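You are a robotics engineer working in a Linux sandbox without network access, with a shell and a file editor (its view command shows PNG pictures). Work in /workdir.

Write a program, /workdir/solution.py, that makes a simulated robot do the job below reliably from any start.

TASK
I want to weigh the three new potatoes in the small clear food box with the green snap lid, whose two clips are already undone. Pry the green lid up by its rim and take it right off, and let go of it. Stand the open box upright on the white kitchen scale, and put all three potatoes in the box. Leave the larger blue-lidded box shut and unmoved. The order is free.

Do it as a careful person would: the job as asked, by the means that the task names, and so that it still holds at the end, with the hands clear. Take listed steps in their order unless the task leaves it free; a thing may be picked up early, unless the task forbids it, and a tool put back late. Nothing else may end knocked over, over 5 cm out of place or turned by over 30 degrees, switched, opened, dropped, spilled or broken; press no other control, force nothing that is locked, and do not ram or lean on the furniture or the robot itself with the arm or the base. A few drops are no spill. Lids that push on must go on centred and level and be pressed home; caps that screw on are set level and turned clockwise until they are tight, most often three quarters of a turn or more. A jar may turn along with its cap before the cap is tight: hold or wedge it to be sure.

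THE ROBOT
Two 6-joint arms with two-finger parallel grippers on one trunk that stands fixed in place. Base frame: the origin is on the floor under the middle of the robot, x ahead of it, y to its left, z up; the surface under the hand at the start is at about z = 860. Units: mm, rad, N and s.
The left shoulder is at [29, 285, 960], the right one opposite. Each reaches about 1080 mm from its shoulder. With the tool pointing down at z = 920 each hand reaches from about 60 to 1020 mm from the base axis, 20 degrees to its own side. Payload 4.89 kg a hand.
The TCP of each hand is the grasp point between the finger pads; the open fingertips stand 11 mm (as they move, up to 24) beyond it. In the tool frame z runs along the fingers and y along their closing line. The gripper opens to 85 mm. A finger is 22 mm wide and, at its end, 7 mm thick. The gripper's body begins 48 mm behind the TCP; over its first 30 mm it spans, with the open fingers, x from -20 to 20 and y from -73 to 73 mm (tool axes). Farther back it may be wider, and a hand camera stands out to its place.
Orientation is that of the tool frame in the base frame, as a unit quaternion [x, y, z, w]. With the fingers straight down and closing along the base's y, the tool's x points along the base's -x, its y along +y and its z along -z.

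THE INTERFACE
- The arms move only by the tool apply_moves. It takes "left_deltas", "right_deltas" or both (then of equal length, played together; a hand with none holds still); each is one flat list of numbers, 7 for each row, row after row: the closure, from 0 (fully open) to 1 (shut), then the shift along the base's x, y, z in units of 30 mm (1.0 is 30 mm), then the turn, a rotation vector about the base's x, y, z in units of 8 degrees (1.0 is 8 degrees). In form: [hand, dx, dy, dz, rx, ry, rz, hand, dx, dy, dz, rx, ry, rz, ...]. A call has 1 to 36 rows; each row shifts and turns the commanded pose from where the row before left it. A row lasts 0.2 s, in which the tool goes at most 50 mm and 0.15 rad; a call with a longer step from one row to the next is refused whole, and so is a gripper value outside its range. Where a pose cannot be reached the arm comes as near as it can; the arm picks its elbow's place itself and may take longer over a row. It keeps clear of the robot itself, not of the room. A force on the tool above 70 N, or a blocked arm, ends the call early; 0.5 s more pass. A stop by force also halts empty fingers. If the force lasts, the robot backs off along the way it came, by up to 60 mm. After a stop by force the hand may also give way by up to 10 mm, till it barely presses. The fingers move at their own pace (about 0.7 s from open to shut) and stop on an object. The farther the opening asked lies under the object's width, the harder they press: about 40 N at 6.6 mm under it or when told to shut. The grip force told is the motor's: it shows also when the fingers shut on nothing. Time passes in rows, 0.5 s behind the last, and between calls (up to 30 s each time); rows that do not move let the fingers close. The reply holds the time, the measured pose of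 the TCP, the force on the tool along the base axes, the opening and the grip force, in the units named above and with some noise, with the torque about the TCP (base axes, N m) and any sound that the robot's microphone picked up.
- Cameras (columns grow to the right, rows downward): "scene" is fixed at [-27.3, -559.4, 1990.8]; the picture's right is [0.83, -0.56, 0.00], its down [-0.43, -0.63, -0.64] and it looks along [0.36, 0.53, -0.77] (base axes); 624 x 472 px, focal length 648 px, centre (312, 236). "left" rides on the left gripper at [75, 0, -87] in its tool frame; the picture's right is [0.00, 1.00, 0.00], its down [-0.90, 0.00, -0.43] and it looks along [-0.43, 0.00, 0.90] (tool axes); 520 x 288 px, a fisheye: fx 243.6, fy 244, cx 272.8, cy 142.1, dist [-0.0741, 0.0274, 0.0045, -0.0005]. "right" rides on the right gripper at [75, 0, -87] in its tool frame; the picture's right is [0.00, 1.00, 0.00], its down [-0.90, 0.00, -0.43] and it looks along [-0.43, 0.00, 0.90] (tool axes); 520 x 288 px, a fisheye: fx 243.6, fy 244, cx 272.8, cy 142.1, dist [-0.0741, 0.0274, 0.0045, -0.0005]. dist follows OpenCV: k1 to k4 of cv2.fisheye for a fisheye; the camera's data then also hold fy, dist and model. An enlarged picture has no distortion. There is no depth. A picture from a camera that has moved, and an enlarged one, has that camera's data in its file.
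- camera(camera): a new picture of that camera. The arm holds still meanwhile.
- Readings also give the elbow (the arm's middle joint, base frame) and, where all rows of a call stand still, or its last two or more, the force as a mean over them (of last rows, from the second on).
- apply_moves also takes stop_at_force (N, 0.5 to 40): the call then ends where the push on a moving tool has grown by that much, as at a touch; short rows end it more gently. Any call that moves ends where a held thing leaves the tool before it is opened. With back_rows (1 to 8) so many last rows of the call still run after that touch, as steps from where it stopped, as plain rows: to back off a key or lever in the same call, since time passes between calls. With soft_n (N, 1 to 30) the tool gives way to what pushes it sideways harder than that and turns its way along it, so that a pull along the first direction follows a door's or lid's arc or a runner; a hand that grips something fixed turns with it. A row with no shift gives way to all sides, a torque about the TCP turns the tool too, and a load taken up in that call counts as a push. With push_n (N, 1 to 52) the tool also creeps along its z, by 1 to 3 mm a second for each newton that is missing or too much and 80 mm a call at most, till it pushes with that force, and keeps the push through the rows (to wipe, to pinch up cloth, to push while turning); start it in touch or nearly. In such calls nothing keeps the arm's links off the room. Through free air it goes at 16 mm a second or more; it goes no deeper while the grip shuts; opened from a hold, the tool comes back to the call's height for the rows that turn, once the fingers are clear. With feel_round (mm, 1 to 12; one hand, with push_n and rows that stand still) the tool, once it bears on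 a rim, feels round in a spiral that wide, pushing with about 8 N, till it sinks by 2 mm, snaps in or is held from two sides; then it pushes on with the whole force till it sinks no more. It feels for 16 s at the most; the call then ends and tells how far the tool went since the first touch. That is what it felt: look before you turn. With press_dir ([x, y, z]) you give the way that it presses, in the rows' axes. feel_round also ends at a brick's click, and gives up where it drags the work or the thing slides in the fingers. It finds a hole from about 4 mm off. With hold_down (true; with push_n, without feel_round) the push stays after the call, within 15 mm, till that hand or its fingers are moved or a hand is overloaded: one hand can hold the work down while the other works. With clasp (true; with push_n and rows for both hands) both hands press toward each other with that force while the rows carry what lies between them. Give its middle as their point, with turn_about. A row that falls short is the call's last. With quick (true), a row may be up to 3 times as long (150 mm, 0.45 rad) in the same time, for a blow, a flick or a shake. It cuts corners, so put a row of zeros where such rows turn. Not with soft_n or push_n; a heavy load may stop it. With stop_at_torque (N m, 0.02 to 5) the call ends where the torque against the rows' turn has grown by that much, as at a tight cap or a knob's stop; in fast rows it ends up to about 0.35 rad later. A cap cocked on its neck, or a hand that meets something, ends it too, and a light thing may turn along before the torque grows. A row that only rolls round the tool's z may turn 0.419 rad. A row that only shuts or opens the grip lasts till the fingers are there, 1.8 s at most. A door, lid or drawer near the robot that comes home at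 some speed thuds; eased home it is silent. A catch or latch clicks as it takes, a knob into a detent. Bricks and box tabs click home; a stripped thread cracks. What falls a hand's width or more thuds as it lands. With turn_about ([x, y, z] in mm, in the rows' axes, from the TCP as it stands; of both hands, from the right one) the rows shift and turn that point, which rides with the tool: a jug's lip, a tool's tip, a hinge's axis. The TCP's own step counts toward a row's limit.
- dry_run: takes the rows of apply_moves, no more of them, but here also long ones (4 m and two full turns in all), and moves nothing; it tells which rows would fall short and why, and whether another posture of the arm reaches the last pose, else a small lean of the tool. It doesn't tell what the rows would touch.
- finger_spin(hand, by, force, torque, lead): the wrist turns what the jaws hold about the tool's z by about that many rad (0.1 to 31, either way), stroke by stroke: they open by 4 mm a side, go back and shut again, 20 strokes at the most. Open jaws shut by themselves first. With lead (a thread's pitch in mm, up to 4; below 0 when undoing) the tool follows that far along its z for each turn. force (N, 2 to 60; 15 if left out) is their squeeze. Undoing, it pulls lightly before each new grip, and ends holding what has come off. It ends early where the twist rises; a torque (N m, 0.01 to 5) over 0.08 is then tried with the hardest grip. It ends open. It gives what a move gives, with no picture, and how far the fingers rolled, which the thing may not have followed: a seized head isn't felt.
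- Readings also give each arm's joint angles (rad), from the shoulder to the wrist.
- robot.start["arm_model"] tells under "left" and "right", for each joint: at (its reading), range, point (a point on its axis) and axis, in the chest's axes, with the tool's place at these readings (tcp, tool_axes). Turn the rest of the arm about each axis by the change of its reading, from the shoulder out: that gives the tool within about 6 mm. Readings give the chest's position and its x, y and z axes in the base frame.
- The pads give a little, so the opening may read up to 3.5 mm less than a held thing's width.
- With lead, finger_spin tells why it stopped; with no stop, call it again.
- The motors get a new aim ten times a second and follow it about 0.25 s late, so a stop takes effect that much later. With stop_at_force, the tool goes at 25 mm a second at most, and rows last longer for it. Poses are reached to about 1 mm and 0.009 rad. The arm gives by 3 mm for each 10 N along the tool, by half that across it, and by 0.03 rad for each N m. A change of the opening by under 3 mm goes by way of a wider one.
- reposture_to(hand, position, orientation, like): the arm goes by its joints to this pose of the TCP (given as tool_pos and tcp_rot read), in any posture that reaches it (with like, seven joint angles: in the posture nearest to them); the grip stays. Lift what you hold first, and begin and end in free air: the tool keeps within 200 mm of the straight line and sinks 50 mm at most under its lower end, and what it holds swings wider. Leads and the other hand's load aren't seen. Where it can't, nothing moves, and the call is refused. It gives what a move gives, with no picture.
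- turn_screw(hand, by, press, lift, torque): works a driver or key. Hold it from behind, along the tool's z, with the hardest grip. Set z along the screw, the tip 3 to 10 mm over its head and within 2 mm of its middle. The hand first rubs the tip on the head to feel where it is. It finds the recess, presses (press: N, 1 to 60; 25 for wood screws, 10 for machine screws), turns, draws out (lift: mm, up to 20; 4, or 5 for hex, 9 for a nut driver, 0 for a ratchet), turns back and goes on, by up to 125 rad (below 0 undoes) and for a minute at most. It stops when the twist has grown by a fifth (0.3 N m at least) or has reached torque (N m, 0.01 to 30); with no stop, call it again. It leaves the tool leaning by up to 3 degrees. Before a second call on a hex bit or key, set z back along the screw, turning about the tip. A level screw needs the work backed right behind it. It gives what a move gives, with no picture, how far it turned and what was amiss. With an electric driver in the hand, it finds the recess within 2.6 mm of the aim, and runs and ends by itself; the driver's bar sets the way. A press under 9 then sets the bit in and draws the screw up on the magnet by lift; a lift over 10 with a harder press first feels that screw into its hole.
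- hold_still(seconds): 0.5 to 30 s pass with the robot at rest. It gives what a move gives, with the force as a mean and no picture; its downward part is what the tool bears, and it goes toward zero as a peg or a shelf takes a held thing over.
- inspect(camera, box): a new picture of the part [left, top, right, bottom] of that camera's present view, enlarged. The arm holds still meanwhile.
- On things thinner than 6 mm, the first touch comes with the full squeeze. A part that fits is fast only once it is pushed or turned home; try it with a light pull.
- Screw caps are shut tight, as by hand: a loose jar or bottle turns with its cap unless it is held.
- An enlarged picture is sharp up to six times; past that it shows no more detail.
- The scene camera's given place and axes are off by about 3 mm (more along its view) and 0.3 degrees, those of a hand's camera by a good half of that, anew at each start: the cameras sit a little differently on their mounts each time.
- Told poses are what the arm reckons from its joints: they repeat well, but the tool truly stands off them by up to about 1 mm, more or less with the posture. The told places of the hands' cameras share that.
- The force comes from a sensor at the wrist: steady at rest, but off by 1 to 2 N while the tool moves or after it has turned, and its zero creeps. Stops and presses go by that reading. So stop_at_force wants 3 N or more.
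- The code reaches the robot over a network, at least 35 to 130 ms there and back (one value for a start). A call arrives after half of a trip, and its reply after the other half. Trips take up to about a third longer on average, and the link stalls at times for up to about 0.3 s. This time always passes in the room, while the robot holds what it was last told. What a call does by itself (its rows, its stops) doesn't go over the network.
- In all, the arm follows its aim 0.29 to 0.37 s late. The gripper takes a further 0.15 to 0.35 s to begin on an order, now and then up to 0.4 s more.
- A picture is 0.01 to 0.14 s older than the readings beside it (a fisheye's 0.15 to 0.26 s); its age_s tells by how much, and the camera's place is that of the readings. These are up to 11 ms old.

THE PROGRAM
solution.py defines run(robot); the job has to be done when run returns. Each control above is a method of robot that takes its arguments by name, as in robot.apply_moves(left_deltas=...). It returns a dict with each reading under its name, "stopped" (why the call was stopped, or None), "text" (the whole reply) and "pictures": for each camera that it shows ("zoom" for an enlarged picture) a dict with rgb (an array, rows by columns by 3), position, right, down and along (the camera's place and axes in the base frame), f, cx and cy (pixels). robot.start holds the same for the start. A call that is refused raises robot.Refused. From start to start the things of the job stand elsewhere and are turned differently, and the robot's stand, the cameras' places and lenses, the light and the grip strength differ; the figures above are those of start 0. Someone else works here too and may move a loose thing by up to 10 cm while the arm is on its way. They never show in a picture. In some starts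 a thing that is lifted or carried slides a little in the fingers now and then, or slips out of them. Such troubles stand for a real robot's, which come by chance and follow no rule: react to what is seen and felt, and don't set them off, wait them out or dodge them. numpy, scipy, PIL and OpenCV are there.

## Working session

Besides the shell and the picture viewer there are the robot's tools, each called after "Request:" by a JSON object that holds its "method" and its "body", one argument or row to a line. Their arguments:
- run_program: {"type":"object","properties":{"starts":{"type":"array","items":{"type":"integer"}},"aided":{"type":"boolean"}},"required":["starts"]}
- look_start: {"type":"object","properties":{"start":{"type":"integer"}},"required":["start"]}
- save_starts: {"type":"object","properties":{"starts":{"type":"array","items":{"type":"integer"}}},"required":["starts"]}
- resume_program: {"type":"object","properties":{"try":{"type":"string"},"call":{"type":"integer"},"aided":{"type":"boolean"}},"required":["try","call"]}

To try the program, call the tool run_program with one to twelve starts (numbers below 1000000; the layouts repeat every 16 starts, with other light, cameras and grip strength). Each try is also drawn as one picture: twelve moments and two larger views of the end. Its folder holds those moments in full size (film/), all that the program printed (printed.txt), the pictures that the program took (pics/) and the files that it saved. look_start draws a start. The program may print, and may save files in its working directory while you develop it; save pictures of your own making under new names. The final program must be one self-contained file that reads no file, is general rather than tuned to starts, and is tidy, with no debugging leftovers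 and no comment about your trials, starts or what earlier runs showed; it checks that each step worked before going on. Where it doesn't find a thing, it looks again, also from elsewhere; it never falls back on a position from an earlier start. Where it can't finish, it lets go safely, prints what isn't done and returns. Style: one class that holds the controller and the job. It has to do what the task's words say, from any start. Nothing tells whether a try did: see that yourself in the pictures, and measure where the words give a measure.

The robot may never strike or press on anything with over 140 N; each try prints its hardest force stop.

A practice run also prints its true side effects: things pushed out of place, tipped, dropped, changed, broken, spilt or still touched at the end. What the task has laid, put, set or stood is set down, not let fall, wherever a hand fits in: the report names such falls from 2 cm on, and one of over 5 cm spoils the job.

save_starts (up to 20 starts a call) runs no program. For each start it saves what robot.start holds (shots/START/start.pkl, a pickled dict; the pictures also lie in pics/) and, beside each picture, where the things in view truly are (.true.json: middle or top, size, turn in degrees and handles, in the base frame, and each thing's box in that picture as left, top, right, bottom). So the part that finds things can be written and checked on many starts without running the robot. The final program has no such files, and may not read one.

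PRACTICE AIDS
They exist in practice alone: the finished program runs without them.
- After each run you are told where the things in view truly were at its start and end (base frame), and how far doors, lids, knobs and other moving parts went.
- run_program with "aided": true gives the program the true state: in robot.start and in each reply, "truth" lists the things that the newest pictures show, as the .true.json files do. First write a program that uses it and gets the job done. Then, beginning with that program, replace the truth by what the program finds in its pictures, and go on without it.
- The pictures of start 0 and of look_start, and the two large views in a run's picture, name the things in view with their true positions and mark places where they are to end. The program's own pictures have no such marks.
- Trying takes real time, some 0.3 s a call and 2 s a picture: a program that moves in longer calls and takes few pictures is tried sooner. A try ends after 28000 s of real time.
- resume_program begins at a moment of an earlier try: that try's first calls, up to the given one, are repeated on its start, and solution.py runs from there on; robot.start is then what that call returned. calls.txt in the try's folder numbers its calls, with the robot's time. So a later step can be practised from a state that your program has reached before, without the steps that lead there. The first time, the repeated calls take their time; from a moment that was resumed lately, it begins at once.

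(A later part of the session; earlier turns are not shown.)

View /tmp/m.png

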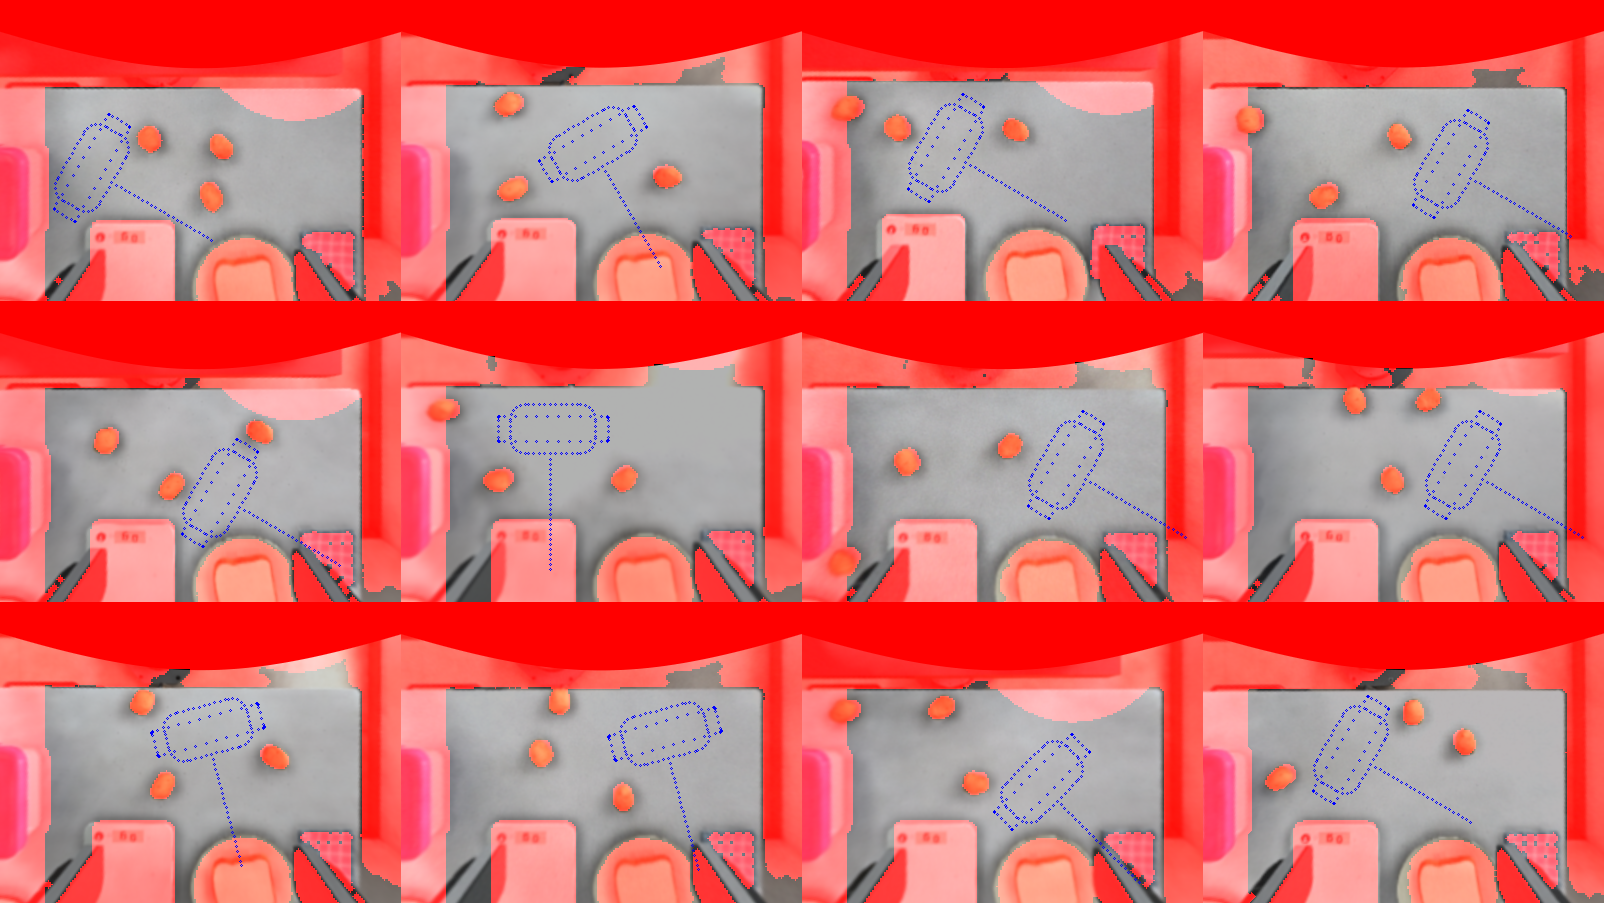

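```bash
cd /workdir && ls && cat p1.py
```

```text
aided.py
avg.py
base.py
dev.py
dm.py
dump.py
e1.py
e10.py
e11.py
e12.py
e13.py
e2.py
e3.py
e4.py
e5.py
e6.py
e7.py
e8.py
e9.py
foot.py
head.py
k.py
lg.sh
mont.py
p1.py
p2.py
pics
rect.py
runs
shots
solution.py
start0
t2.py
t3.py
tv.py
"""Opens the green-lidded food box, stands it on the kitchen scale and fills it with potatoes.

The right hand steadies the box while the left pries the lid off and lays it on the counter.
The left hand then carries the box and the potatoes. Things are found with the hand cameras.
Lengths are in mm. The place of a thing is (x, y, z of its underside, heading in rad).
"""
import cv2
import numpy as np
from scipy import ndimage
from scipy.optimize import minimize
from scipy.spatial.transform import Rotation

UP = np.array([0.0, 0.0, 1.0])
COUNTER_Z = 860.0
PAN_Z = COUNTER_Z + 18          # top of the scale
SEAT_Z = COUNTER_Z + 64         # hollow of the blue lid, in which the food box stands

# Outlines: half length, half width and corner radius.
LID = (85, 49, 30)
CLIPS = (110, 25, 2)
RIM = (78.5, 42.3, 25)
BLUE_LID = (96, 80, 28)
SCALE = (110, 85, 20)
POTATO = (26, 20, 20)

LID_SEAT = 51                   # from the underside of the box to that of its lid
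LID_HEIGHT = 17
RIM_HEIGHT = 58
PAN_OFFSET = 18                 # from the middle of the scale to that of its pan
POTATO_MIDDLE = 17
POTATO_AREA = 1600
POTATO_COUNT = 3

# Joint angles near the wanted postures; in each the forearm stays above the hand.
HANGING = (0.3, -0.2, 0, 1.8, 1.5, 1.57, 0.3)
STEADYING = (0.9, -0.1, 0, 2.1, 0, -2.4, 0.3)
PRYING = (0.2, 0.3, 0, 1.9, 0.5, 0, -1.57)
LAYING = (0, 0.3, 0, 1.8, 0.5, 0.5, -1.57)

CLEAR_Z = COUNTER_Z + 240       # a hand at this height passes over everything on the counter
RIGHT_PARKED = np.array([400.0, -540.0, 1250.0])


# ---------------------------------------------------------------- geometry

def heading(angle):
    return np.array([np.cos(angle), np.sin(angle), 0.0])


def fold(angle, about=0.0):
    """The direction of the same line that lies within a quarter turn of `about`."""
    return (angle - about + np.pi / 2) % np.pi - np.pi / 2 + about


def turn(axis, degrees):
    return Rotation.from_rotvec(axis * np.radians(degrees)).as_matrix()


def axes(place):
    """The origin of a place, its lengthwise direction and the direction to its left."""
    return np.array(place[:3], float), heading(place[3]), heading(place[3] + np.pi / 2)


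def to_base(place, points):
    """Points given as (along, left) or (along, left, up) of a place, in the base frame."""
    origin, along, left = axes(place)
    points = np.asarray(points, float)
    return origin + points @ np.array([along, left, UP])[:points.shape[-1]]


def to_local(place, points):
    origin, along, left = axes(place)
    return (np.asarray(points)[..., :2] - origin[:2]) @ np.array([along[:2], left[:2]]).T


def apart(a, b):
    return float(np.hypot(a[0] - b[0], a[1] - b[1]))


def outside(shape, points):
    """Signed distance of local points from a rounded rectangle."""
    beyond = np.abs(points) - np.array(shape[:2]) + shape[2]
    return np.linalg.norm(np.maximum(beyond, 0), axis=-1) + np.minimum(beyond.max(-1), 0) - shape[2]


def outline(shape, grow=0.0):
    """Local points round a rounded rectangle that is grown by so much on every side."""
    a, b, radius = shape[0] - shape[2], shape[1] - shape[2], shape[2] + grow
    quarter = [(a + radius, b * t) for t in (0.25, 0.75)]
    quarter += [(a + radius * np.cos(t), b + radius * np.sin(t)) for t in np.linspace(0, np.pi / 2, 6)]
    quarter += [(a * t, b + radius) for t in (0.9, 0.7, 0.5, 0.3, 0.1)]
    return np.vstack([np.array(quarter) * sign for sign in ((1, 1), (-1, 1), (-1, -1), (1, -1))])


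def grid(half, step):
    """A square of local points, indexed by x and then y."""
    line = np.arange(-(half // step), half // step + 1) * float(step)
    return np.stack(np.meshgrid(line, line, indexing="ij"), -1)


def tool_frame(z, x):
    """The tool's axes with its fingers along z and its camera toward x."""
    x = x - z * (x @ z)
    x = x / np.linalg.norm(x)
    return np.stack([x, np.cross(z, x), z], 1)


def pointing_down(angle=0.0):
    """Fingers down and closing across that heading; the camera looks along it."""
    return tool_frame(-UP, -heading(angle))


# ---------------------------------------------------------------- seeing

def project(view, points):
    """Pixel places of base-frame points in a hand camera's fisheye picture."""
    ray = points - np.asarray(view["position"])
    x, y, z = (ray @ np.asarray(view[name]) for name in ("right", "down", "along"))
    radius = np.hypot(x, y) + 1e-9
    angle = np.minimum(np.arctan2(radius, z), 1.5)
    bent = angle * (1 + sum(k * angle ** (2 * i + 2) for i, k in enumerate(view["dist"]))) / radius
    return np.stack([view["cx"] + view["f"] * bent * x, view["cy"] + view["fy"] * bent * y], -1) - 0.5


def balanced(rgb):
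    """The picture scaled so that its pale surfaces are white of brightness 1."""
    rgb = cv2.GaussianBlur(np.asarray(rgb, np.float32), (0, 0), 0.6) + 1
    high, low = rgb.max(-1), rgb.min(-1)
    bright = high > 0.55 * np.percentile(high, 90)
    paleness = low / high
    return rgb / np.median(rgb[bright & (paleness >= np.percentile(paleness[bright], 35))], axis=0)


def sample(view, points):
    """The colours seen at an array of points; black where they are out of view."""
    pixels = project(view, points).astype(np.float32)
    return cv2.remap(view["colour"], pixels[..., 0], pixels[..., 1], cv2.INTER_LINEAR)


def plan(view, near, z, half, step):
    """A level square round a point as seen from straight above: its colours and its points."""
    points = to_base((near[0], near[1], z, 0), grid(half, step))
    return sample(view, points), points


def tinted(colour, hues, saturation):
    hsv = cv2.cvtColor(colour, cv2.COLOR_RGB2HSV)
    return (hsv[..., 0] > hues[0]) & (hsv[..., 0] < hues[1]) & (hsv[..., 1] > saturation) & (hsv[..., 2] > 0.13)


def is_green(colour):
    return tinted(colour, (90, 160), 0.22)


def is_blue(colour):
    return tinted(colour, (205, 250), 0.25)


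def is_potato(colour):
    return tinted(colour, (22, 52), 0.38)


def is_pale(colour):
    return (colour.min(-1) > 0.4) & (colour.min(-1) > 0.86 * colour.max(-1))


def best_match(image, points, pattern, reach, angles, method=cv2.TM_CCORR):
    """Slides and turns a pattern, a function of local points, over a plan: the best score and place."""
    window = grid(reach, points[1, 0, 0] - points[0, 0, 0])
    best = (-np.inf, None)
    for angle in angles:
        kernel = pattern(to_local((0, 0, 0, angle), window)).astype(np.float32)
        _, score, _, (j, i) = cv2.minMaxLoc(cv2.matchTemplate(image.astype(np.float32), kernel, method))
        if score > best[0]:
            best = (score, np.append(points[i + len(window) // 2, j + len(window) // 2], angle))
    return best


def search(view, near, z, radius, feature, pattern, reach, span=180, method=cv2.TM_CCORR):
    """Matches a pattern to a feature of the level z within a radius, first coarsely and then finely."""
    colour, points = plan(view, near, z, radius + reach, 2)
    angles = np.radians(np.arange(-span / 2, span / 2, 4))
    _, place = best_match(feature(colour, 2), points, pattern, reach, angles, method)
    colour, points = plan(view, place, z, reach + 6, 1)
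    angles = place[3] + np.radians(np.arange(-4, 4.1, 0.5))
    return best_match(feature(colour, 1), points, pattern, reach, angles, method)


def fit_lid(view, guess):
    """Fits the green lid's silhouette, starting from a guess: its place and how well it agrees (0 to 1)."""
    rings = ((0, 0), (0, 12), (-4, LID_HEIGHT))
    body = np.vstack([np.insert(outline(LID, grow), 2, z, axis=1) for grow, z in rings])
    clips = [np.array([(end * x, y, z) for x, z in ((80, 9), (80, 13), (109, 12), (109, 17)) for y in (-25, 25)])
             for end in (-1, 1)]

    def silhouette(place):
        canvas = np.zeros(green.shape, np.uint8)
        for part in [body] + clips:
            pixels = (project(view, to_base(place, part)) * 2 + 0.5) * 16
            cv2.fillConvexPoly(canvas, cv2.convexHull(pixels.astype(np.int32)), 1, shift=4)
        return canvas

    def shifted(change):
        return guess + np.array([change[0], change[1], 0, change[2] / 80])

    green = is_green(cv2.resize(view["colour"], None, fx=2, fy=2)).astype(np.uint8)
    green &= cv2.dilate(silhouette(guess), np.ones((61, 61), np.uint8))
    green = ndimage.binary_fill_holes(green).astype(np.uint8)
    simplex = np.vstack([np.zeros(3), 4 * np.eye(3)])
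    fit = minimize(lambda change: np.count_nonzero(silhouette(shifted(change)) != green), np.zeros(3),
                   method="Nelder-Mead", options={"initial_simplex": simplex, "xatol": 0.1, "fatol": 5})
    place = shifted(fit.x)
    area = np.count_nonzero(silhouette(place))
    return place, 1 - fit.fun / area if area > 2000 else 0.0


def find_lid(view, near, z, radius):
    """The place of the green lid if it lies level with its underside at z, else None."""
    def pattern(local):
        distance = np.minimum(outside(LID, local), outside(CLIPS, local))
        return 2.0 * (distance < 0) - (distance < 12)

    area, place = search(view, near, z + 12, radius, lambda colour, step: is_green(colour), pattern, 126)
    if area < 8000:
        return None
    place, agreement = fit_lid(view, np.array([place[0], place[1], z, fold(place[3])]))
    return place if agreement > 0.75 else None


def find_blue_box(view, near, radius):
    """The place of the blue lid, which the green one may partly hide, or None."""
    def feature(colour, step):
        return 1.0 * is_blue(colour) - is_pale(colour)

    def pattern(local):
        distance = outside(BLUE_LID, local)
        return np.where(np.abs(distance) < 14, -np.sign(distance), 0)

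    score, place = search(view, near, SEAT_Z - 3, radius, feature, pattern, 132)
    return place if score > 6000 else None


def find_scale(view, near, radius):
    """The scale's place, from its display and tare button; its heading leads from them to the pan."""
    def feature(colour, step):
        grey = np.log(colour[..., 0] + 0.1)
        return np.minimum(grey - cv2.morphologyEx(grey, cv2.MORPH_CLOSE, np.ones((36 // step + 1,) * 2)), 0)

    def pattern(local):
        display = outside((11.5, 29.5, 1), local - (0, 17)) < 0
        button = np.linalg.norm(local - (0, -38), axis=-1) < 9
        return -0.5 * display - 1.0 * button

    score, strip = search(view, near, PAN_Z, radius, feature, pattern, 52, 360, cv2.TM_CCOEFF_NORMED)
    red, green, blue = np.median(sample(view, to_base(strip, outline((8, 26, 1))[None] + (0, 17)))[0], axis=0)
    if score < 0.55 or green < 1.03 * max(red, blue):
        return None
    return np.append(to_base(strip, (86, 17, COUNTER_Z - PAN_Z)), strip[3])


def match_rim(view, near, z, radius, span=180):
    """The likeliest place of the open box standing at z, and how clearly its light rim shows (0 to 1)."""
    stretches = (((1, 0), 6, [(RIM[0], y) for y in (-12, 0, 12)]),
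                 ((0, 1), 6, [(x, RIM[1]) for x in (-45, -22, 0, 22, 45)]),
                 ((0.707, 0.707), 3.5, [(71.2, 35)]),
                 ((0.707, -0.707), 3.5, [(71.2, -35)]))

    def best_at(x, y, angle, half, step):
        points = to_base((x, y, z + RIM_HEIGHT, angle), grid(half + 96, step))
        colour = np.log(sample(view, points) + 0.1)
        grey = colour.min(-1) + 1.5 * np.clip(colour[..., 2] - colour[..., 0], -0.1, 0.1)
        margin, window = 96 // step, grid(12, step)
        size, ridges = len(grey) - 2 * margin, []
        for across, length, spots in stretches:
            kernel = np.exp(-((window @ across / 1.2) ** 2 + (window @ (across[1], -across[0]) / length) ** 2) / 2)
            smooth = cv2.filter2D(grey, -1, kernel / kernel.sum())
            shift = np.round(np.array(across) * 6 / step).astype(int)
            beside = np.maximum(np.roll(smooth, shift, (0, 1)), np.roll(smooth, -shift, (0, 1)))
            ridge = np.maximum(smooth - beside, 0)
            ridge = ridge / (ridge + 0.012)
            for i, j in np.round(np.vstack([spots, np.negative(spots)]) / step).astype(int) + margin:
                ridges.append(ridge[i:i + size, j:j + size])
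        score = np.mean(ridges, axis=0)
        i, j = np.unravel_index(score.argmax(), score.shape)
        return score[i, j], *points[i + margin, j + margin, :2], angle

    turns = np.radians(np.arange(-span / 2, span / 2 + 1, 3))
    _, x, y, angle = max(best_at(near[0], near[1], near[3] + by, radius, 2) for by in turns)
    score, x, y, angle = max(best_at(x, y, angle + by, 4, 1) for by in np.radians(np.arange(-2, 2.1, 0.5)))
    return np.array([x, y, z, fold(angle)]), score


def split(points, count):
    """Divides the points of a blob among so many things that touch one another."""
    middle = points.mean(0)
    lengthwise = (points - middle) @ np.linalg.eigh(np.cov(points.T))[1][:, 1]
    parts = np.array_split(points[np.argsort(lengthwise)], count)
    for _ in range(8):
        owner = np.argmin([np.linalg.norm(points - part.mean(0), axis=1) for part in parts], axis=0)
        parts = [points[owner == k] for k in np.unique(owner)]
    return parts


def find_potatoes(view, near, z, radius):
    """The places of the potatoes that lie on the level z within a square round a point."""
    step = 1.5
    colour, points = plan(view, near, z + POTATO_MIDDLE, radius, step)
    skin = ndimage.binary_fill_holes(is_potato(colour)).astype(np.uint8)
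    skin = cv2.morphologyEx(skin, cv2.MORPH_OPEN, cv2.getStructuringElement(cv2.MORPH_ELLIPSE, (15, 15)))
    ground = is_pale(colour) | is_blue(colour) | is_green(colour)
    count, labels = cv2.connectedComponents(skin)
    found = []
    for label in range(1, count):
        blob = labels == label
        ray = points[blob].mean(0) - view["position"]
        slant = np.hypot(1, 0.75 * np.hypot(ray[0], ray[1]) / ray[2])
        size = blob.sum() * step ** 2 / slant / POTATO_AREA
        if not 0.6 < size < POTATO_COUNT + 0.5:
            continue
        gap = cv2.distanceTransform((~blob).astype(np.uint8), cv2.DIST_L2, 3) * step
        depth = cv2.distanceTransform(blob.astype(np.uint8), cv2.DIST_L2, 3).max() * step
        if ground[(gap > 7) & (gap < 15)].mean() < 0.45 or depth > 30:
            continue
        for part in split(points[blob][:, :2], round(size)):
            long_axis = np.linalg.eigh(np.cov(part.T))[1][:, 1]
            found.append(np.array([*part.mean(0), z, fold(np.arctan2(long_axis[1], long_axis[0]))]))
    return found
```

```bash
cd /workdir && cat p2.py
```

```text
# ---------------------------------------------------------------- controller and job

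class WeighPotatoes:
    """Moves the hands and does the job. A step that fails raises RuntimeError and is begun afresh."""

    def __init__(self, robot):
        self.robot = robot
        self.reading = robot.start
        self.aim = {hand: self.pose(hand) for hand in ("left", "right")}
        self.width = {"left": 85.0, "right": 85.0}
        self.lid = self.box = self.blue_box = self.scale = None
        self.loose = []         # places of the potatoes outside the box
        self.boxed = []         # those in it, as (along, left) of the box
        self.bad_grips = []     # places and headings at which the fingers met something
        self.picked_at = None   # pose at which the left hand took up what it carries
        self.lid_is_off = False
        self.box_is_placed = False

    # ------------------------------------------------------------ moving

    def pose(self, hand):
        return (np.array(self.reading[hand + "_tool_pos"], float),
                Rotation.from_quat(self.reading[hand + "_tcp_rot"]).as_matrix())

    def force(self, hand):
        return np.array(self.reading[hand + "_ft_force"], float)

    def holds(self, hand, least=3, most=84):
        return self.width[hand] == 0 and least < self.reading[hand + "_grip_width"] < most

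    def is_flat(self, hand):
        return self.aim[hand][1][2, 2] > -0.7

    def move(self, hand, *poses, step=40, swing=0.12, touch=None):
        """Goes through the poses in straight lines; tells whether a touch of `touch` N ended the move."""
        position, frame = self.aim[hand]
        rows = []
        for goal, goal_frame in poses:
            shift = goal - position
            twist = Rotation.from_matrix(goal_frame @ frame.T).as_rotvec()
            count = int(np.ceil(max(1, np.linalg.norm(shift) / step, np.linalg.norm(twist) / swing)))
            rows += [[1 - self.width[hand] / 85, *(shift / count / 30), *(np.degrees(twist) / count / 8)]] * count
            position, frame = goal, goal_frame
        options = {} if touch is None else {"stop_at_force": touch}
        for first in range(0, len(rows), 36):
            options[hand + "_deltas"] = np.ravel(rows[first:first + 36]).tolist()
            self.reading = self.robot.apply_moves(**options)
            self.aim[hand] = self.pose(hand)
            stopped = self.reading["stopped"]
            if stopped and touch and "changed by" in stopped:
                return True
            if stopped or "out of reach" in self.reading["text"]:
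                raise RuntimeError(stopped or f"the {hand} hand could not reach its goal")
        if np.linalg.norm(self.aim[hand][0] - position) > 12:
            raise RuntimeError(f"the {hand} hand fell short of its goal")
        self.aim[hand] = (position, frame)
        return False

    def shift(self, hand, by, **options):
        position, frame = self.aim[hand]
        return self.move(hand, (position + by, frame), **options)

    def rise(self, hand, z, **options):
        if self.aim[hand][0][2] < z - 1:
            self.shift(hand, UP * (z - self.aim[hand][0][2]), **options)

    def travel(self, hand, position, frame, **options):
        """Goes across at the height of the higher end."""
        start, start_frame = self.aim[hand]
        z = min(max(start[2], position[2]), CLEAR_Z)
        self.move(hand, (np.append(start[:2], max(start[2], z)), start_frame),
                  (np.append(position[:2], max(position[2], z)), frame), (position, frame), **options)

    def grip(self, hand, width):
        self.width[hand] = min(width, 85.0)
        self.move(hand, self.aim[hand])

    def let_go(self, hand, by):
        self.grip(hand, self.reading[hand + "_grip_width"] + by)

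    def reposture(self, hand, poses, like):
        """Goes by the joints to the first of the poses to which the arm finds a way."""
        for position, frame in poses:
            try:
                self.reading = self.robot.reposture_to(
                    hand=hand, position=position.tolist(), like=list(like),
                    orientation=Rotation.from_matrix(frame).as_quat().tolist())
            except self.robot.Refused:
                continue
            self.aim[hand] = self.pose(hand) if self.reading["stopped"] else (position, frame)
            joints = self.reading[hand + "_joint angles"]
            if self.reading["stopped"]:
                raise RuntimeError(self.reading["stopped"])
            if self.is_flat(hand) and np.sin(joints[1] + joints[3] - joints[4]) < 0:
                raise RuntimeError(f"the {hand} forearm would hang below the hand")
            return
        raise RuntimeError(f"the {hand} arm found no way to its next posture")

    # ------------------------------------------------------------ looking

    def look(self, hand):
        view = dict(self.robot.camera(camera=hand)["pictures"][hand])
        view["colour"] = balanced(view["rgb"])
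        return view

    def look_down(self, hand, x, y, z):
        self.travel(hand, np.array([x, y, z]), pointing_down())
        return self.look(hand)

    def level_at(self, point):
        """The height on which a thing at that point would rest."""
        for place, shape, z in ((self.blue_box, BLUE_LID, SEAT_Z), (self.scale, SCALE, PAN_Z)):
            if place is not None and outside(shape, to_local(place, point)) < 0:
                return z
        return COUNTER_Z

    def in_box(self, point):
        return outside(RIM, to_local(self.box, point)) < 0

    def potatoes_in(self, view, near=None, radius=380):
        """The potatoes outside the box that a picture shows."""
        near = view["position"] if near is None else near
        return [place for z in (COUNTER_Z, PAN_Z, SEAT_Z) for place in find_potatoes(view, near, z, radius)
                if self.level_at(place) == z and not self.in_box(place)]

    def note_potatoes(self, view):
        seen = self.potatoes_in(view)
        self.loose = seen + [old for old in self.loose if all(apart(old, new) > 30 for new in seen)]

    def find_closed_box(self):
        """Finds the green lid and the blue box, and leaves the right hand above them."""
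        for hand, spot in (("right", None), ("left", None), ("right", (450, -200)), ("right", (380, -420)),
                           ("left", (450, 150))):
            view = self.look(hand) if spot is None else self.look_down(hand, *spot, 1260)
            lid = find_lid(view, view["position"], SEAT_Z + LID_SEAT, 360)
            if lid is None:
                continue
            self.travel("left", np.array([lid[0] - 90, lid[1] + 380, 1200]), pointing_down())
            for _ in range(3):
                view = self.look_down("right", lid[0] - 25, lid[1], CLEAR_Z + 30)
                lid, before = find_lid(view, lid, lid[2], 130), lid
                if lid is None:
                    break
                self.blue_box = find_blue_box(view, lid, 110)
                if apart(lid, before) < 20 and self.blue_box is not None:
                    self.set_lid(lid)
                    self.note_potatoes(view)
                    return
        raise RuntimeError("the green-lidded box was not found on the blue one")

    def set_lid(self, lid):
        self.lid, self.box = lid, lid - (0, 0, LID_SEAT, 0)

    def find_scale(self):
        """Finds the scale with the left hand's camera and returns the picture that shows it."""
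        x, y = self.blue_box[:2] + (170, 280) if self.scale is None else self.scale[:2]
        for dx, dy in ((-60, 0), (-130, 60), (0, -60), (0, 140), (-160, -60)):
            view = self.look_down("left", x + dx, y + dy, CLEAR_Z + 50)
            scale = find_scale(view, view["position"], 280)
            if scale is not None:
                self.scale = scale
                return view
        raise RuntimeError("the scale was not found")

    def locate_box(self, view):
        """Updates the open box's place from a picture; tells whether the picture shows it."""
        place, score = match_rim(view, self.box, self.box[2], 16, span=18)
        if score < 0.56:
            wide = [match_rim(view, self.box, z, 130) for z in (COUNTER_Z, PAN_Z, SEAT_Z)]
            wide = [(found, value - 0.06) for found, value in wide if self.level_at(found) == found[2]]
            place, score = max(wide + [(place, score)], key=lambda match: match[1])
        if score > 0.42:
            self.box = place
        return score > 0.42

    def find_open_box(self):
        """Finds the open box with the left hand's camera and returns the picture that shows it."""
        for dx, dy, dz in ((-10, 0, 0), (-50, 50, 50), (20, -40, 50), (-120, 0, 80)):
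            x, y, z = self.box[:3]
            view = self.look_down("left", x + dx, y + dy, max(z + 170, COUNTER_Z + 195) + dz)
            if self.locate_box(view) and apart(self.box, (x, y)) < 30:
                return view
        raise RuntimeError("the open box was not found standing upright")

    # ------------------------------------------------------------ the lid

    @staticmethod
    def pinch_pose(lid, pitch, along=0.0, out=0.0, up=0.0):
        """The left hand's pose, nose down by `pitch` degrees, with its lower pad 5 mm under the lid's left rim."""
        _, lengthwise, left = axes(lid)
        frame = tool_frame(turn(lengthwise, pitch) @ -left, -lengthwise)
        return to_base(lid, (5 + along, LID[1] + out, up)) - frame @ (0, 8.7, 19), frame

    def steadying_pose(self, along, up):
        """The right hand's pose at the near end of the box, nearly level so that it passes under the clip."""
        _, lengthwise, left = axes(self.box)
        return to_base(self.box, (along, 0, up)), tool_frame(turn(left, 11) @ lengthwise, UP)

    def take_lid_off(self):
        self.find_closed_box()
        ground = self.look_down("left", self.box[0] - 90, self.box[1] + 380, 1200)
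        self.note_potatoes(self.find_scale())
        self.note_potatoes(ground)
        self.steady_box()
        self.pinch_rim()
        self.pry()
        self.lay_lid_down(ground)
        self.park_right()

    def steady_box(self):
        """Grips the box below its lid with the right hand."""
        self.reposture("right", [self.steadying_pose(along, up) for up in (170, 220) for along in (-105, -70)],
                       STEADYING)
        for _ in range(3):
            lid = find_lid(self.look("right"), self.lid, self.lid[2], 130)
            if lid is None:
                break
            if apart(lid, self.lid) > 7 or abs(lid[3] - self.lid[3]) > 0.03:
                self.set_lid(lid)
            self.move("right", self.steadying_pose(-105, 150), self.steadying_pose(-105, 22), step=25)
            lid, agreement = fit_lid(self.look("right"), self.lid)
            if agreement > 0.85 and abs(to_local(self.lid, lid)[1]) < 4 and apart(lid, self.lid) < 12:
                if self.move("right", self.steadying_pose(-40, 21.5), touch=8):
                    raise RuntimeError("the right fingers met something beside the box")
                self.grip("right", 0)
                lid, agreement = fit_lid(self.look("right"), self.lid)
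                if not self.holds("right", 72) or agreement < 0.8:
                    raise RuntimeError("the right hand has no firm hold of the box")
                centred = (to_local(self.lid, lid)[0], to_local(self.lid, self.pose("right")[0])[1])
                self.set_lid(np.append(to_base(self.lid, centred), self.lid[3]))
                return
            self.move("right", self.steadying_pose(-105, 170))
        raise RuntimeError("the box is no longer where it was seen")

    def pinch_rim(self):
        """Slides the left fingers over the rim until the right hand feels them on the wall, backs off and shuts."""
        self.move("left", self.pinch_pose(self.lid, 35, along=35, out=135, up=135))
        self.reposture("left", [self.pinch_pose(self.lid, 0, out=out, up=up)
                                for up in (110, 160) for out in (25, 0)], PRYING)
        self.width["left"] = 32
        self.move("left", self.pinch_pose(self.lid, 10, out=25, up=4))
        self.move("left", self.pinch_pose(self.lid, 10, out=2), step=6)
        at_rest, left = self.force("right"), axes(self.lid)[2]
        for depth in range(4, 17, 2):
            self.move("left", self.pinch_pose(self.lid, 10, out=-depth), step=3)
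            push = (at_rest - self.force("right")) @ left
            if push > 2:
                break
        else:
            raise RuntimeError("the left fingers did not feel the box")
        wall = depth - push / 1.15      # the held box gives way by about 1 mm for each newton
        self.lid[:3] += left * (5.3 - wall)
        self.move("left", self.pinch_pose(self.lid, 10), step=4)
        self.grip("left", 0)
        if not self.holds("left", 14, 21):
            raise RuntimeError("the left fingers missed the rim")

    def pry(self):
        """Lifts the rim till the lid pops, tips the far side up off the box, and draws the lid away."""
        for up in (4.5, 6.5, 8.5, 10.5):
            self.move("left", self.pinch_pose(self.lid, 10 + up * 0.65, up=up), step=1.5)
            if "pop" in str(self.reading.get("heard")):
                break
        self.move("left", self.pinch_pose(self.lid, 10, up=4), self.pinch_pose(self.lid, -4, up=3.5),
                  step=3, swing=0.06)
        at_rest = self.force("right")
        self.move("left", self.pinch_pose(self.lid, -4, out=8, up=3.5), step=3)
        if (self.force("right") - at_rest) @ axes(self.lid)[2] > 4.5:
            self.move("left", self.pinch_pose(self.lid, -4, up=3.5), self.pinch_pose(self.lid, 8, up=2),
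                      step=3, swing=0.06)
            raise RuntimeError("the lid is still caught on the box")
        self.lid_is_off = True
        self.move("left", self.pinch_pose(self.lid, -2, out=11, up=14), self.pinch_pose(self.lid, 0, out=20, up=15),
                  step=6)
        self.move("left", self.pinch_pose(self.lid, 0, 30, 20, 18), self.pinch_pose(self.lid, 0, 30, 20, 70), step=20)
        self.swing_left_round()

    def swing_left_round(self):
        """Takes the level left hand through its straight wrist, to where it can go on in straight lines."""
        position = self.aim["left"][0]
        frame = self.pinch_pose((0, 0, 0, np.radians(-30)), 0)[1]
        self.reposture("left", [(position + by, frame) for by in ((10, 100, 0), (10, 100, 50), (40, 50, 80))], LAYING)

    def free_ground(self, view):
        """A function that tells how far points lie from anything but bare counter."""
        step = 4
        colour, points = plan(view, view["position"], COUNTER_Z, 440, step)
        free = ndimage.binary_closing(is_pale(colour), iterations=2)
        things = [(self.scale, SCALE), (self.blue_box, BLUE_LID)] + [(place, POTATO) for place in self.loose]
        for place, shape in things:
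            free &= outside(shape, to_local(place, points)) > 0
        free &= to_local(self.box, points)[..., 1] > 70
        shoulder = self.robot.start["arm_model"]["left"]["point"][0]
        free &= np.linalg.norm(points[..., :2] - shoulder[:2], axis=-1) > 205
        room = ndimage.distance_transform_edt(free) * step
        return lambda at: ndimage.map_coordinates(room, np.moveaxis((at - points[0, 0])[..., :2] / step, -1, 0),
                                                  order=1)

    def choose_lid_spot(self, ground):
        """The place on the counter that has the most room for the lid and for the flat hand beside it."""
        room = self.free_ground(ground)
        lid = np.vstack([outline(LID), outline(CLIPS), grid(40, 20).reshape(-1, 2) * (2, 1)])
        hand = np.array([(5 + x, y) for x in (-14, 14) for y in range(60, 150, 15)])
        middles = to_base((*ground["position"][:2], COUNTER_Z, 0), grid(320, 8).reshape(-1, 2))
        middles = middles[room(middles) > 40]
        best = (-np.inf, None)
        for angle in np.radians((-30, -45, -60, -75, -90)):
            turned = (0, 0, 0, angle)
            margin = room(middles[:, None] + to_base(turned, np.vstack([lid, hand]))).min(1)
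            wrist = middles + to_base(turned, (0, 285))
            score = np.minimum(margin, 40) - 0.01 * np.linalg.norm(middles - self.box[:3], axis=1) + angle
            # Tall things stand behind the scale and to its right, so the wrist keeps away from there.
            allowed = (margin > 4) & (wrist[:, 0] < self.scale[0] + 30) & (wrist[:, 1] > self.scale[1] - 30)
            if allowed.any() and score[allowed].max() > best[0]:
                best = (score[allowed].max(), np.append(middles[allowed][score[allowed].argmax()], angle))
        if best[1] is None:
            raise RuntimeError("there is no free place for the lid")
        return best[1]

    def lay_lid_down(self, ground):
        spot = self.choose_lid_spot(ground)
        self.move("left", self.pinch_pose(spot, 15, up=150), step=30)
        self.note_potatoes(self.look("left"))
        if any(outside(LID, to_local(spot, place)) < 30 for place in self.loose):
            spot = self.choose_lid_spot(ground)
            self.move("left", self.pinch_pose(spot, 15, up=150), step=30)
        self.lid = spot
        self.move("left", self.pinch_pose(spot, 25, up=48), step=25)
        self.move("left", self.pinch_pose(spot, 25, up=27), step=4, touch=6)
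        self.grip("left", 26)
        self.move("left", self.pinch_pose(spot, 25, out=18, up=27), step=4)
        self.move("left", self.pinch_pose(spot, 40, out=25, up=220))

    def park_right(self):
        """Lets go of the box, if held, and takes the right hand out of the way."""
        if self.is_flat("right"):
            if self.aim["right"][0][2] < SEAT_Z + 60:
                self.grip("right", 85)
                self.move("right", self.steadying_pose(-105, 22), step=12)
            self.rise("right", SEAT_Z + 170)
            above = self.box[:3] + (-10, -40, 260)
            self.reposture("right", [(above + by, pointing_down()) for by in ((0, 0, 0), (40, -60, 50))], HANGING)
        self.travel("right", RIGHT_PARKED, pointing_down())

    # ------------------------------------------------------------ gripping from above

    def clearance(self, place, width, skip=None):
        """The room left round the fingers and their links with the TCP at a place, opened to that width."""
        things = [(self.blue_box, (*BLUE_LID[:2], 5), 68), (self.scale, SCALE, 18), (self.box, (82, 46, 25), 61),
                  (self.lid, LID, LID_HEIGHT), (self.lid, CLIPS, LID_HEIGHT)]
        things += [(potato, POTATO, 34) for potato in self.loose]
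        room = np.inf
        for part, lowest in (((11, width / 2 + 13, 1), -24), ((20, width / 2 + 35, 1), 12)):
            points = to_base(place, outline(part))
            for thing, shape, height in things:
                if thing is not skip and thing[2] + height > place[2] + lowest:
                    room = min(room, outside(shape, to_local(thing, points)).min())
        return room

    def take_up(self, least, most, name):
        self.picked_at = self.aim["left"]
        self.grip("left", 0)
        if not self.holds("left", least, most):
            raise RuntimeError(f"the fingers did not close on {name}")

    # ------------------------------------------------------------ the box

    def pan(self):
        return np.append(to_base(self.scale, (PAN_OFFSET, 0, PAN_Z - COUNTER_Z)), fold(self.scale[3], self.box[3]))

    def box_is_on_pan(self):
        foot = to_local(self.pan(), to_base(self.box, outline((62, 28, 20))))
        return self.box[2] == PAN_Z and (np.abs(foot) < (76, 70)).all()

    @staticmethod
    def wall_pose(box, side, up):
        """The left hand's pose astride a long wall of the box, leaning so that the box hangs level."""
        frame = turn(axes(box)[1], -5 * side) @ pointing_down(box[3])
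        return to_base(box, (0, 42 * side, 62 + up)), frame

    def carry_box(self):
        def room(side):
            return self.clearance(np.append(self.wall_pose(self.box, side, 0)[0], self.box[3]), 35, self.box)

        side = 1 if room(1) > min(8, room(-1)) else -1
        self.width["left"] = 35
        self.travel("left", *self.wall_pose(self.box, side, 40))
        before = self.box
        if not self.locate_box(self.look("left")) or apart(before, self.box) > 10:
            raise RuntimeError("the box is no longer where it was seen")
        if self.move("left", self.wall_pose(self.box, side, 30), self.wall_pose(self.box, side, 0), touch=6):
            raise RuntimeError("the fingers met something above the box's wall")
        self.take_up(3, 14, "the box's wall")

        lifted = self.box + (0, 0, 16, 0)
        lifted[2] = max(lifted[2], PAN_Z + 30)
        self.move("left", self.wall_pose(lifted, side, 0), step=10)
        for share in (0.5, 0.8):
            above = self.pan()
            above[2] = lifted[2]
            lifted += (above - lifted) * share
            self.move("left", self.wall_pose(lifted, side, 0), step=25)
            scale = find_scale(self.look("left"), self.scale, 220)
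            if scale is not None and apart(scale, self.scale) > 6:
                self.scale = scale
        pan = self.pan()
        self.move("left", self.wall_pose(pan, side, lifted[2] - PAN_Z), self.wall_pose(pan, side, 22), step=20)
        if not self.move("left", self.wall_pose(pan, side, -6), step=2, touch=4):
            raise RuntimeError("the box did not come down on the scale")
        self.box = pan
        self.grip("left", 30)
        self.shift("left", UP * 60)

    # ------------------------------------------------------------ the potatoes

    def survey_potatoes(self):
        """Looks over the counter, from one spot after another, until a potato shows outside the box."""
        x, y = self.blue_box[:2]
        spots = [(-100, 250), (110, 90), (-120, 0), (-60, 480), (170, 330), (-40, -150)]
        for dx, dy in spots[:1] if len(self.boxed) >= POTATO_COUNT else spots:
            self.note_potatoes(self.look_down("left", x + dx, y + dy, 1190))
            if self.loose:
                return

    def potato_grip(self, potato):
        """The best place of the TCP on a potato, and the opening: across it if there is room for that."""
        def option(angle):
            askew = abs(fold(angle - potato[3]))
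            place, width = np.append(potato[:3] + UP * 30, angle), 64 + 10 * np.sin(askew)
            room = self.clearance(place, width, potato)
            tried = sum(apart(bad, place) < 25 and abs(fold(bad[3] - angle)) < 0.4 for bad in self.bad_grips)
            return 3 * min(room, 6) + 0.5 * min(room, 16) - 10 * askew - 25 * tried, place, width

        return max((option(fold(potato[3] + by)) for by in np.radians(range(0, 180, 6))), key=lambda o: o[0])[1:]

    def sight_potato(self, potato):
        """Looks again at a potato below the hand: its new place, or None if it has gone."""
        seen = self.potatoes_in(self.look("left"), potato, 190)
        self.loose = seen + [old for old in self.loose
                             if old is not potato and all(apart(old, new) > 30 for new in seen)]
        nearest = min(seen, key=lambda place: apart(place, potato), default=None)
        return nearest if nearest is not None and apart(nearest, potato) < 25 else None

    def pick_potato(self):
        """Takes up the nearest potato; tells whether it was still there."""
        potato = min(self.loose, key=lambda place: apart(place, self.box))
        self.width["left"] = 70
        self.travel("left", np.append(potato[:2], CLEAR_Z - 20), pointing_down())
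        for up in (110, 40):
            potato = self.sight_potato(potato)
            if potato is None:
                return False
            place, self.width["left"] = self.potato_grip(potato)
            frame = pointing_down(place[3])
            self.move("left", (np.append(place[:2], self.aim["left"][0][2]), frame))
            self.lower_fingers(place, up)
        potato = self.sight_potato(potato)
        if potato is None or apart(potato, place) > 8:
            return False
        place[:2] = potato[:2]
        self.lower_fingers(place, 0)
        self.loose = [other for other in self.loose if other is not potato]
        self.take_up(26, 58, "the potato")
        return True

    def lower_fingers(self, place, up):
        if self.move("left", (place[:3] + UP * up, pointing_down(place[3])), touch=8):
            self.bad_grips.append(place)
            raise RuntimeError("the hand met something on its way down")

    def put_potato_in(self):
        """Sets the held potato down in the emptiest part of the box, with the fingers closing lengthwise."""
        self.rise("left", max(self.aim["left"][0][2] + 30, SEAT_Z + 60), step=25)
        for dx, dy, up in ((0, 0, 130), (-30, 0, 170), (-30, 60, 190), (0, 0, 150)):
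            before = self.box
            self.move("left", (self.box[:3] + (dx, dy, up), pointing_down()), step=30)
            if self.locate_box(self.look("left")) and apart(before, self.box) < 20:
                break
        else:
            raise RuntimeError("the box is no longer where it was seen")

        slot = max(range(38, -39, -2), key=lambda x: min((apart(p, (x, 0)) for p in self.boxed), default=0))
        outward = slot / 38 if abs(slot) > 14 else 0
        frame = turn(axes(self.box)[2], -16 * outward) @ pointing_down(fold(self.box[3] + np.pi / 2, -0.8))

        def pose(inward, up):
            return to_base(self.box, (slot - inward * outward, 0, 21 + up)) - 13 * frame[:, 2], frame

        self.move("left", pose(12, 85), step=30)
        self.move("left", pose(12, 14), pose(0, 6), pose(0, -3), step=4, touch=5)
        if self.aim["left"][0][2] > pose(0, 42)[0][2]:
            raise RuntimeError("the potato did not go down into the box")
        self.let_go("left", 7)
        self.move("left", pose(20, 90), step=15)

    # ------------------------------------------------------------ the job

    def next_step(self):
        """Looks at how things stand and does what comes next; tells whether the job is done."""
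        if not self.lid_is_off:
            self.take_lid_off()
            return False
        view = self.find_open_box()
        scale = find_scale(view, self.scale, 220)
        if scale is None:
            self.find_scale()
        else:
            self.scale = scale
        inside = find_potatoes(view, self.box, self.box[2] + 4, 130)
        self.boxed = [to_local(self.box, place) for place in inside if self.in_box(place)]
        self.box_is_placed = self.box_is_on_pan()
        if not self.box_is_placed:
            self.carry_box()
            return False
        for _ in range(8):
            if not self.loose:
                self.survey_potatoes()
            if not self.loose:
                break
            if self.pick_potato():
                self.put_potato_in()
                return False
        if len(self.boxed) < POTATO_COUNT:
            raise RuntimeError("no further potato was found")
        return True

    def clear_hands(self):
        """Sets down what the left hand carries, lets go with both hands and takes them up and away."""
        if self.is_flat("left"):
            self.grip("left", 32)
            self.shift("left", -25 * self.aim["left"][1][:, 2], step=6)
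            self.rise("left", CLEAR_Z)
            if self.reading["left_joint angles"][5] < 0.3:
                self.move("left", (self.aim["left"][0], self.pinch_pose(self.box, 0)[1]), swing=0.06)
                self.swing_left_round()
        else:
            if self.holds("left"):
                position, frame = self.picked_at
                self.travel("left", position + UP * 25, frame, step=25)
                self.move("left", self.picked_at, step=3, touch=5)
            if self.width["left"] == 0:
                self.let_go("left", 20)
            self.rise("left", CLEAR_Z)
        self.park_right()

    def run(self):
        troubles = (RuntimeError, self.robot.Refused)
        setbacks = 0
        for _ in range(24):
            try:
                if self.next_step():
                    print("Done: the lid is off, and the box stands on the scale with the three potatoes in it.")
                    return
            except troubles as trouble:
                print("Setback:", trouble)
                setbacks += 1
                try:
                    self.clear_hands()
                except troubles as further:
                    print("Setback while clearing the hands:", further)
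                if setbacks >= 8:
                    break
        steps = {"taking the lid off": self.lid_is_off, "standing the box on the scale": self.box_is_placed,
                 "putting all three potatoes in the box": len(self.boxed) >= POTATO_COUNT}
        print("Not done:", "; ".join(name for name, done in steps.items() if not done) or "the last check")


def run(robot):
    WeighPotatoes(robot).run()
```

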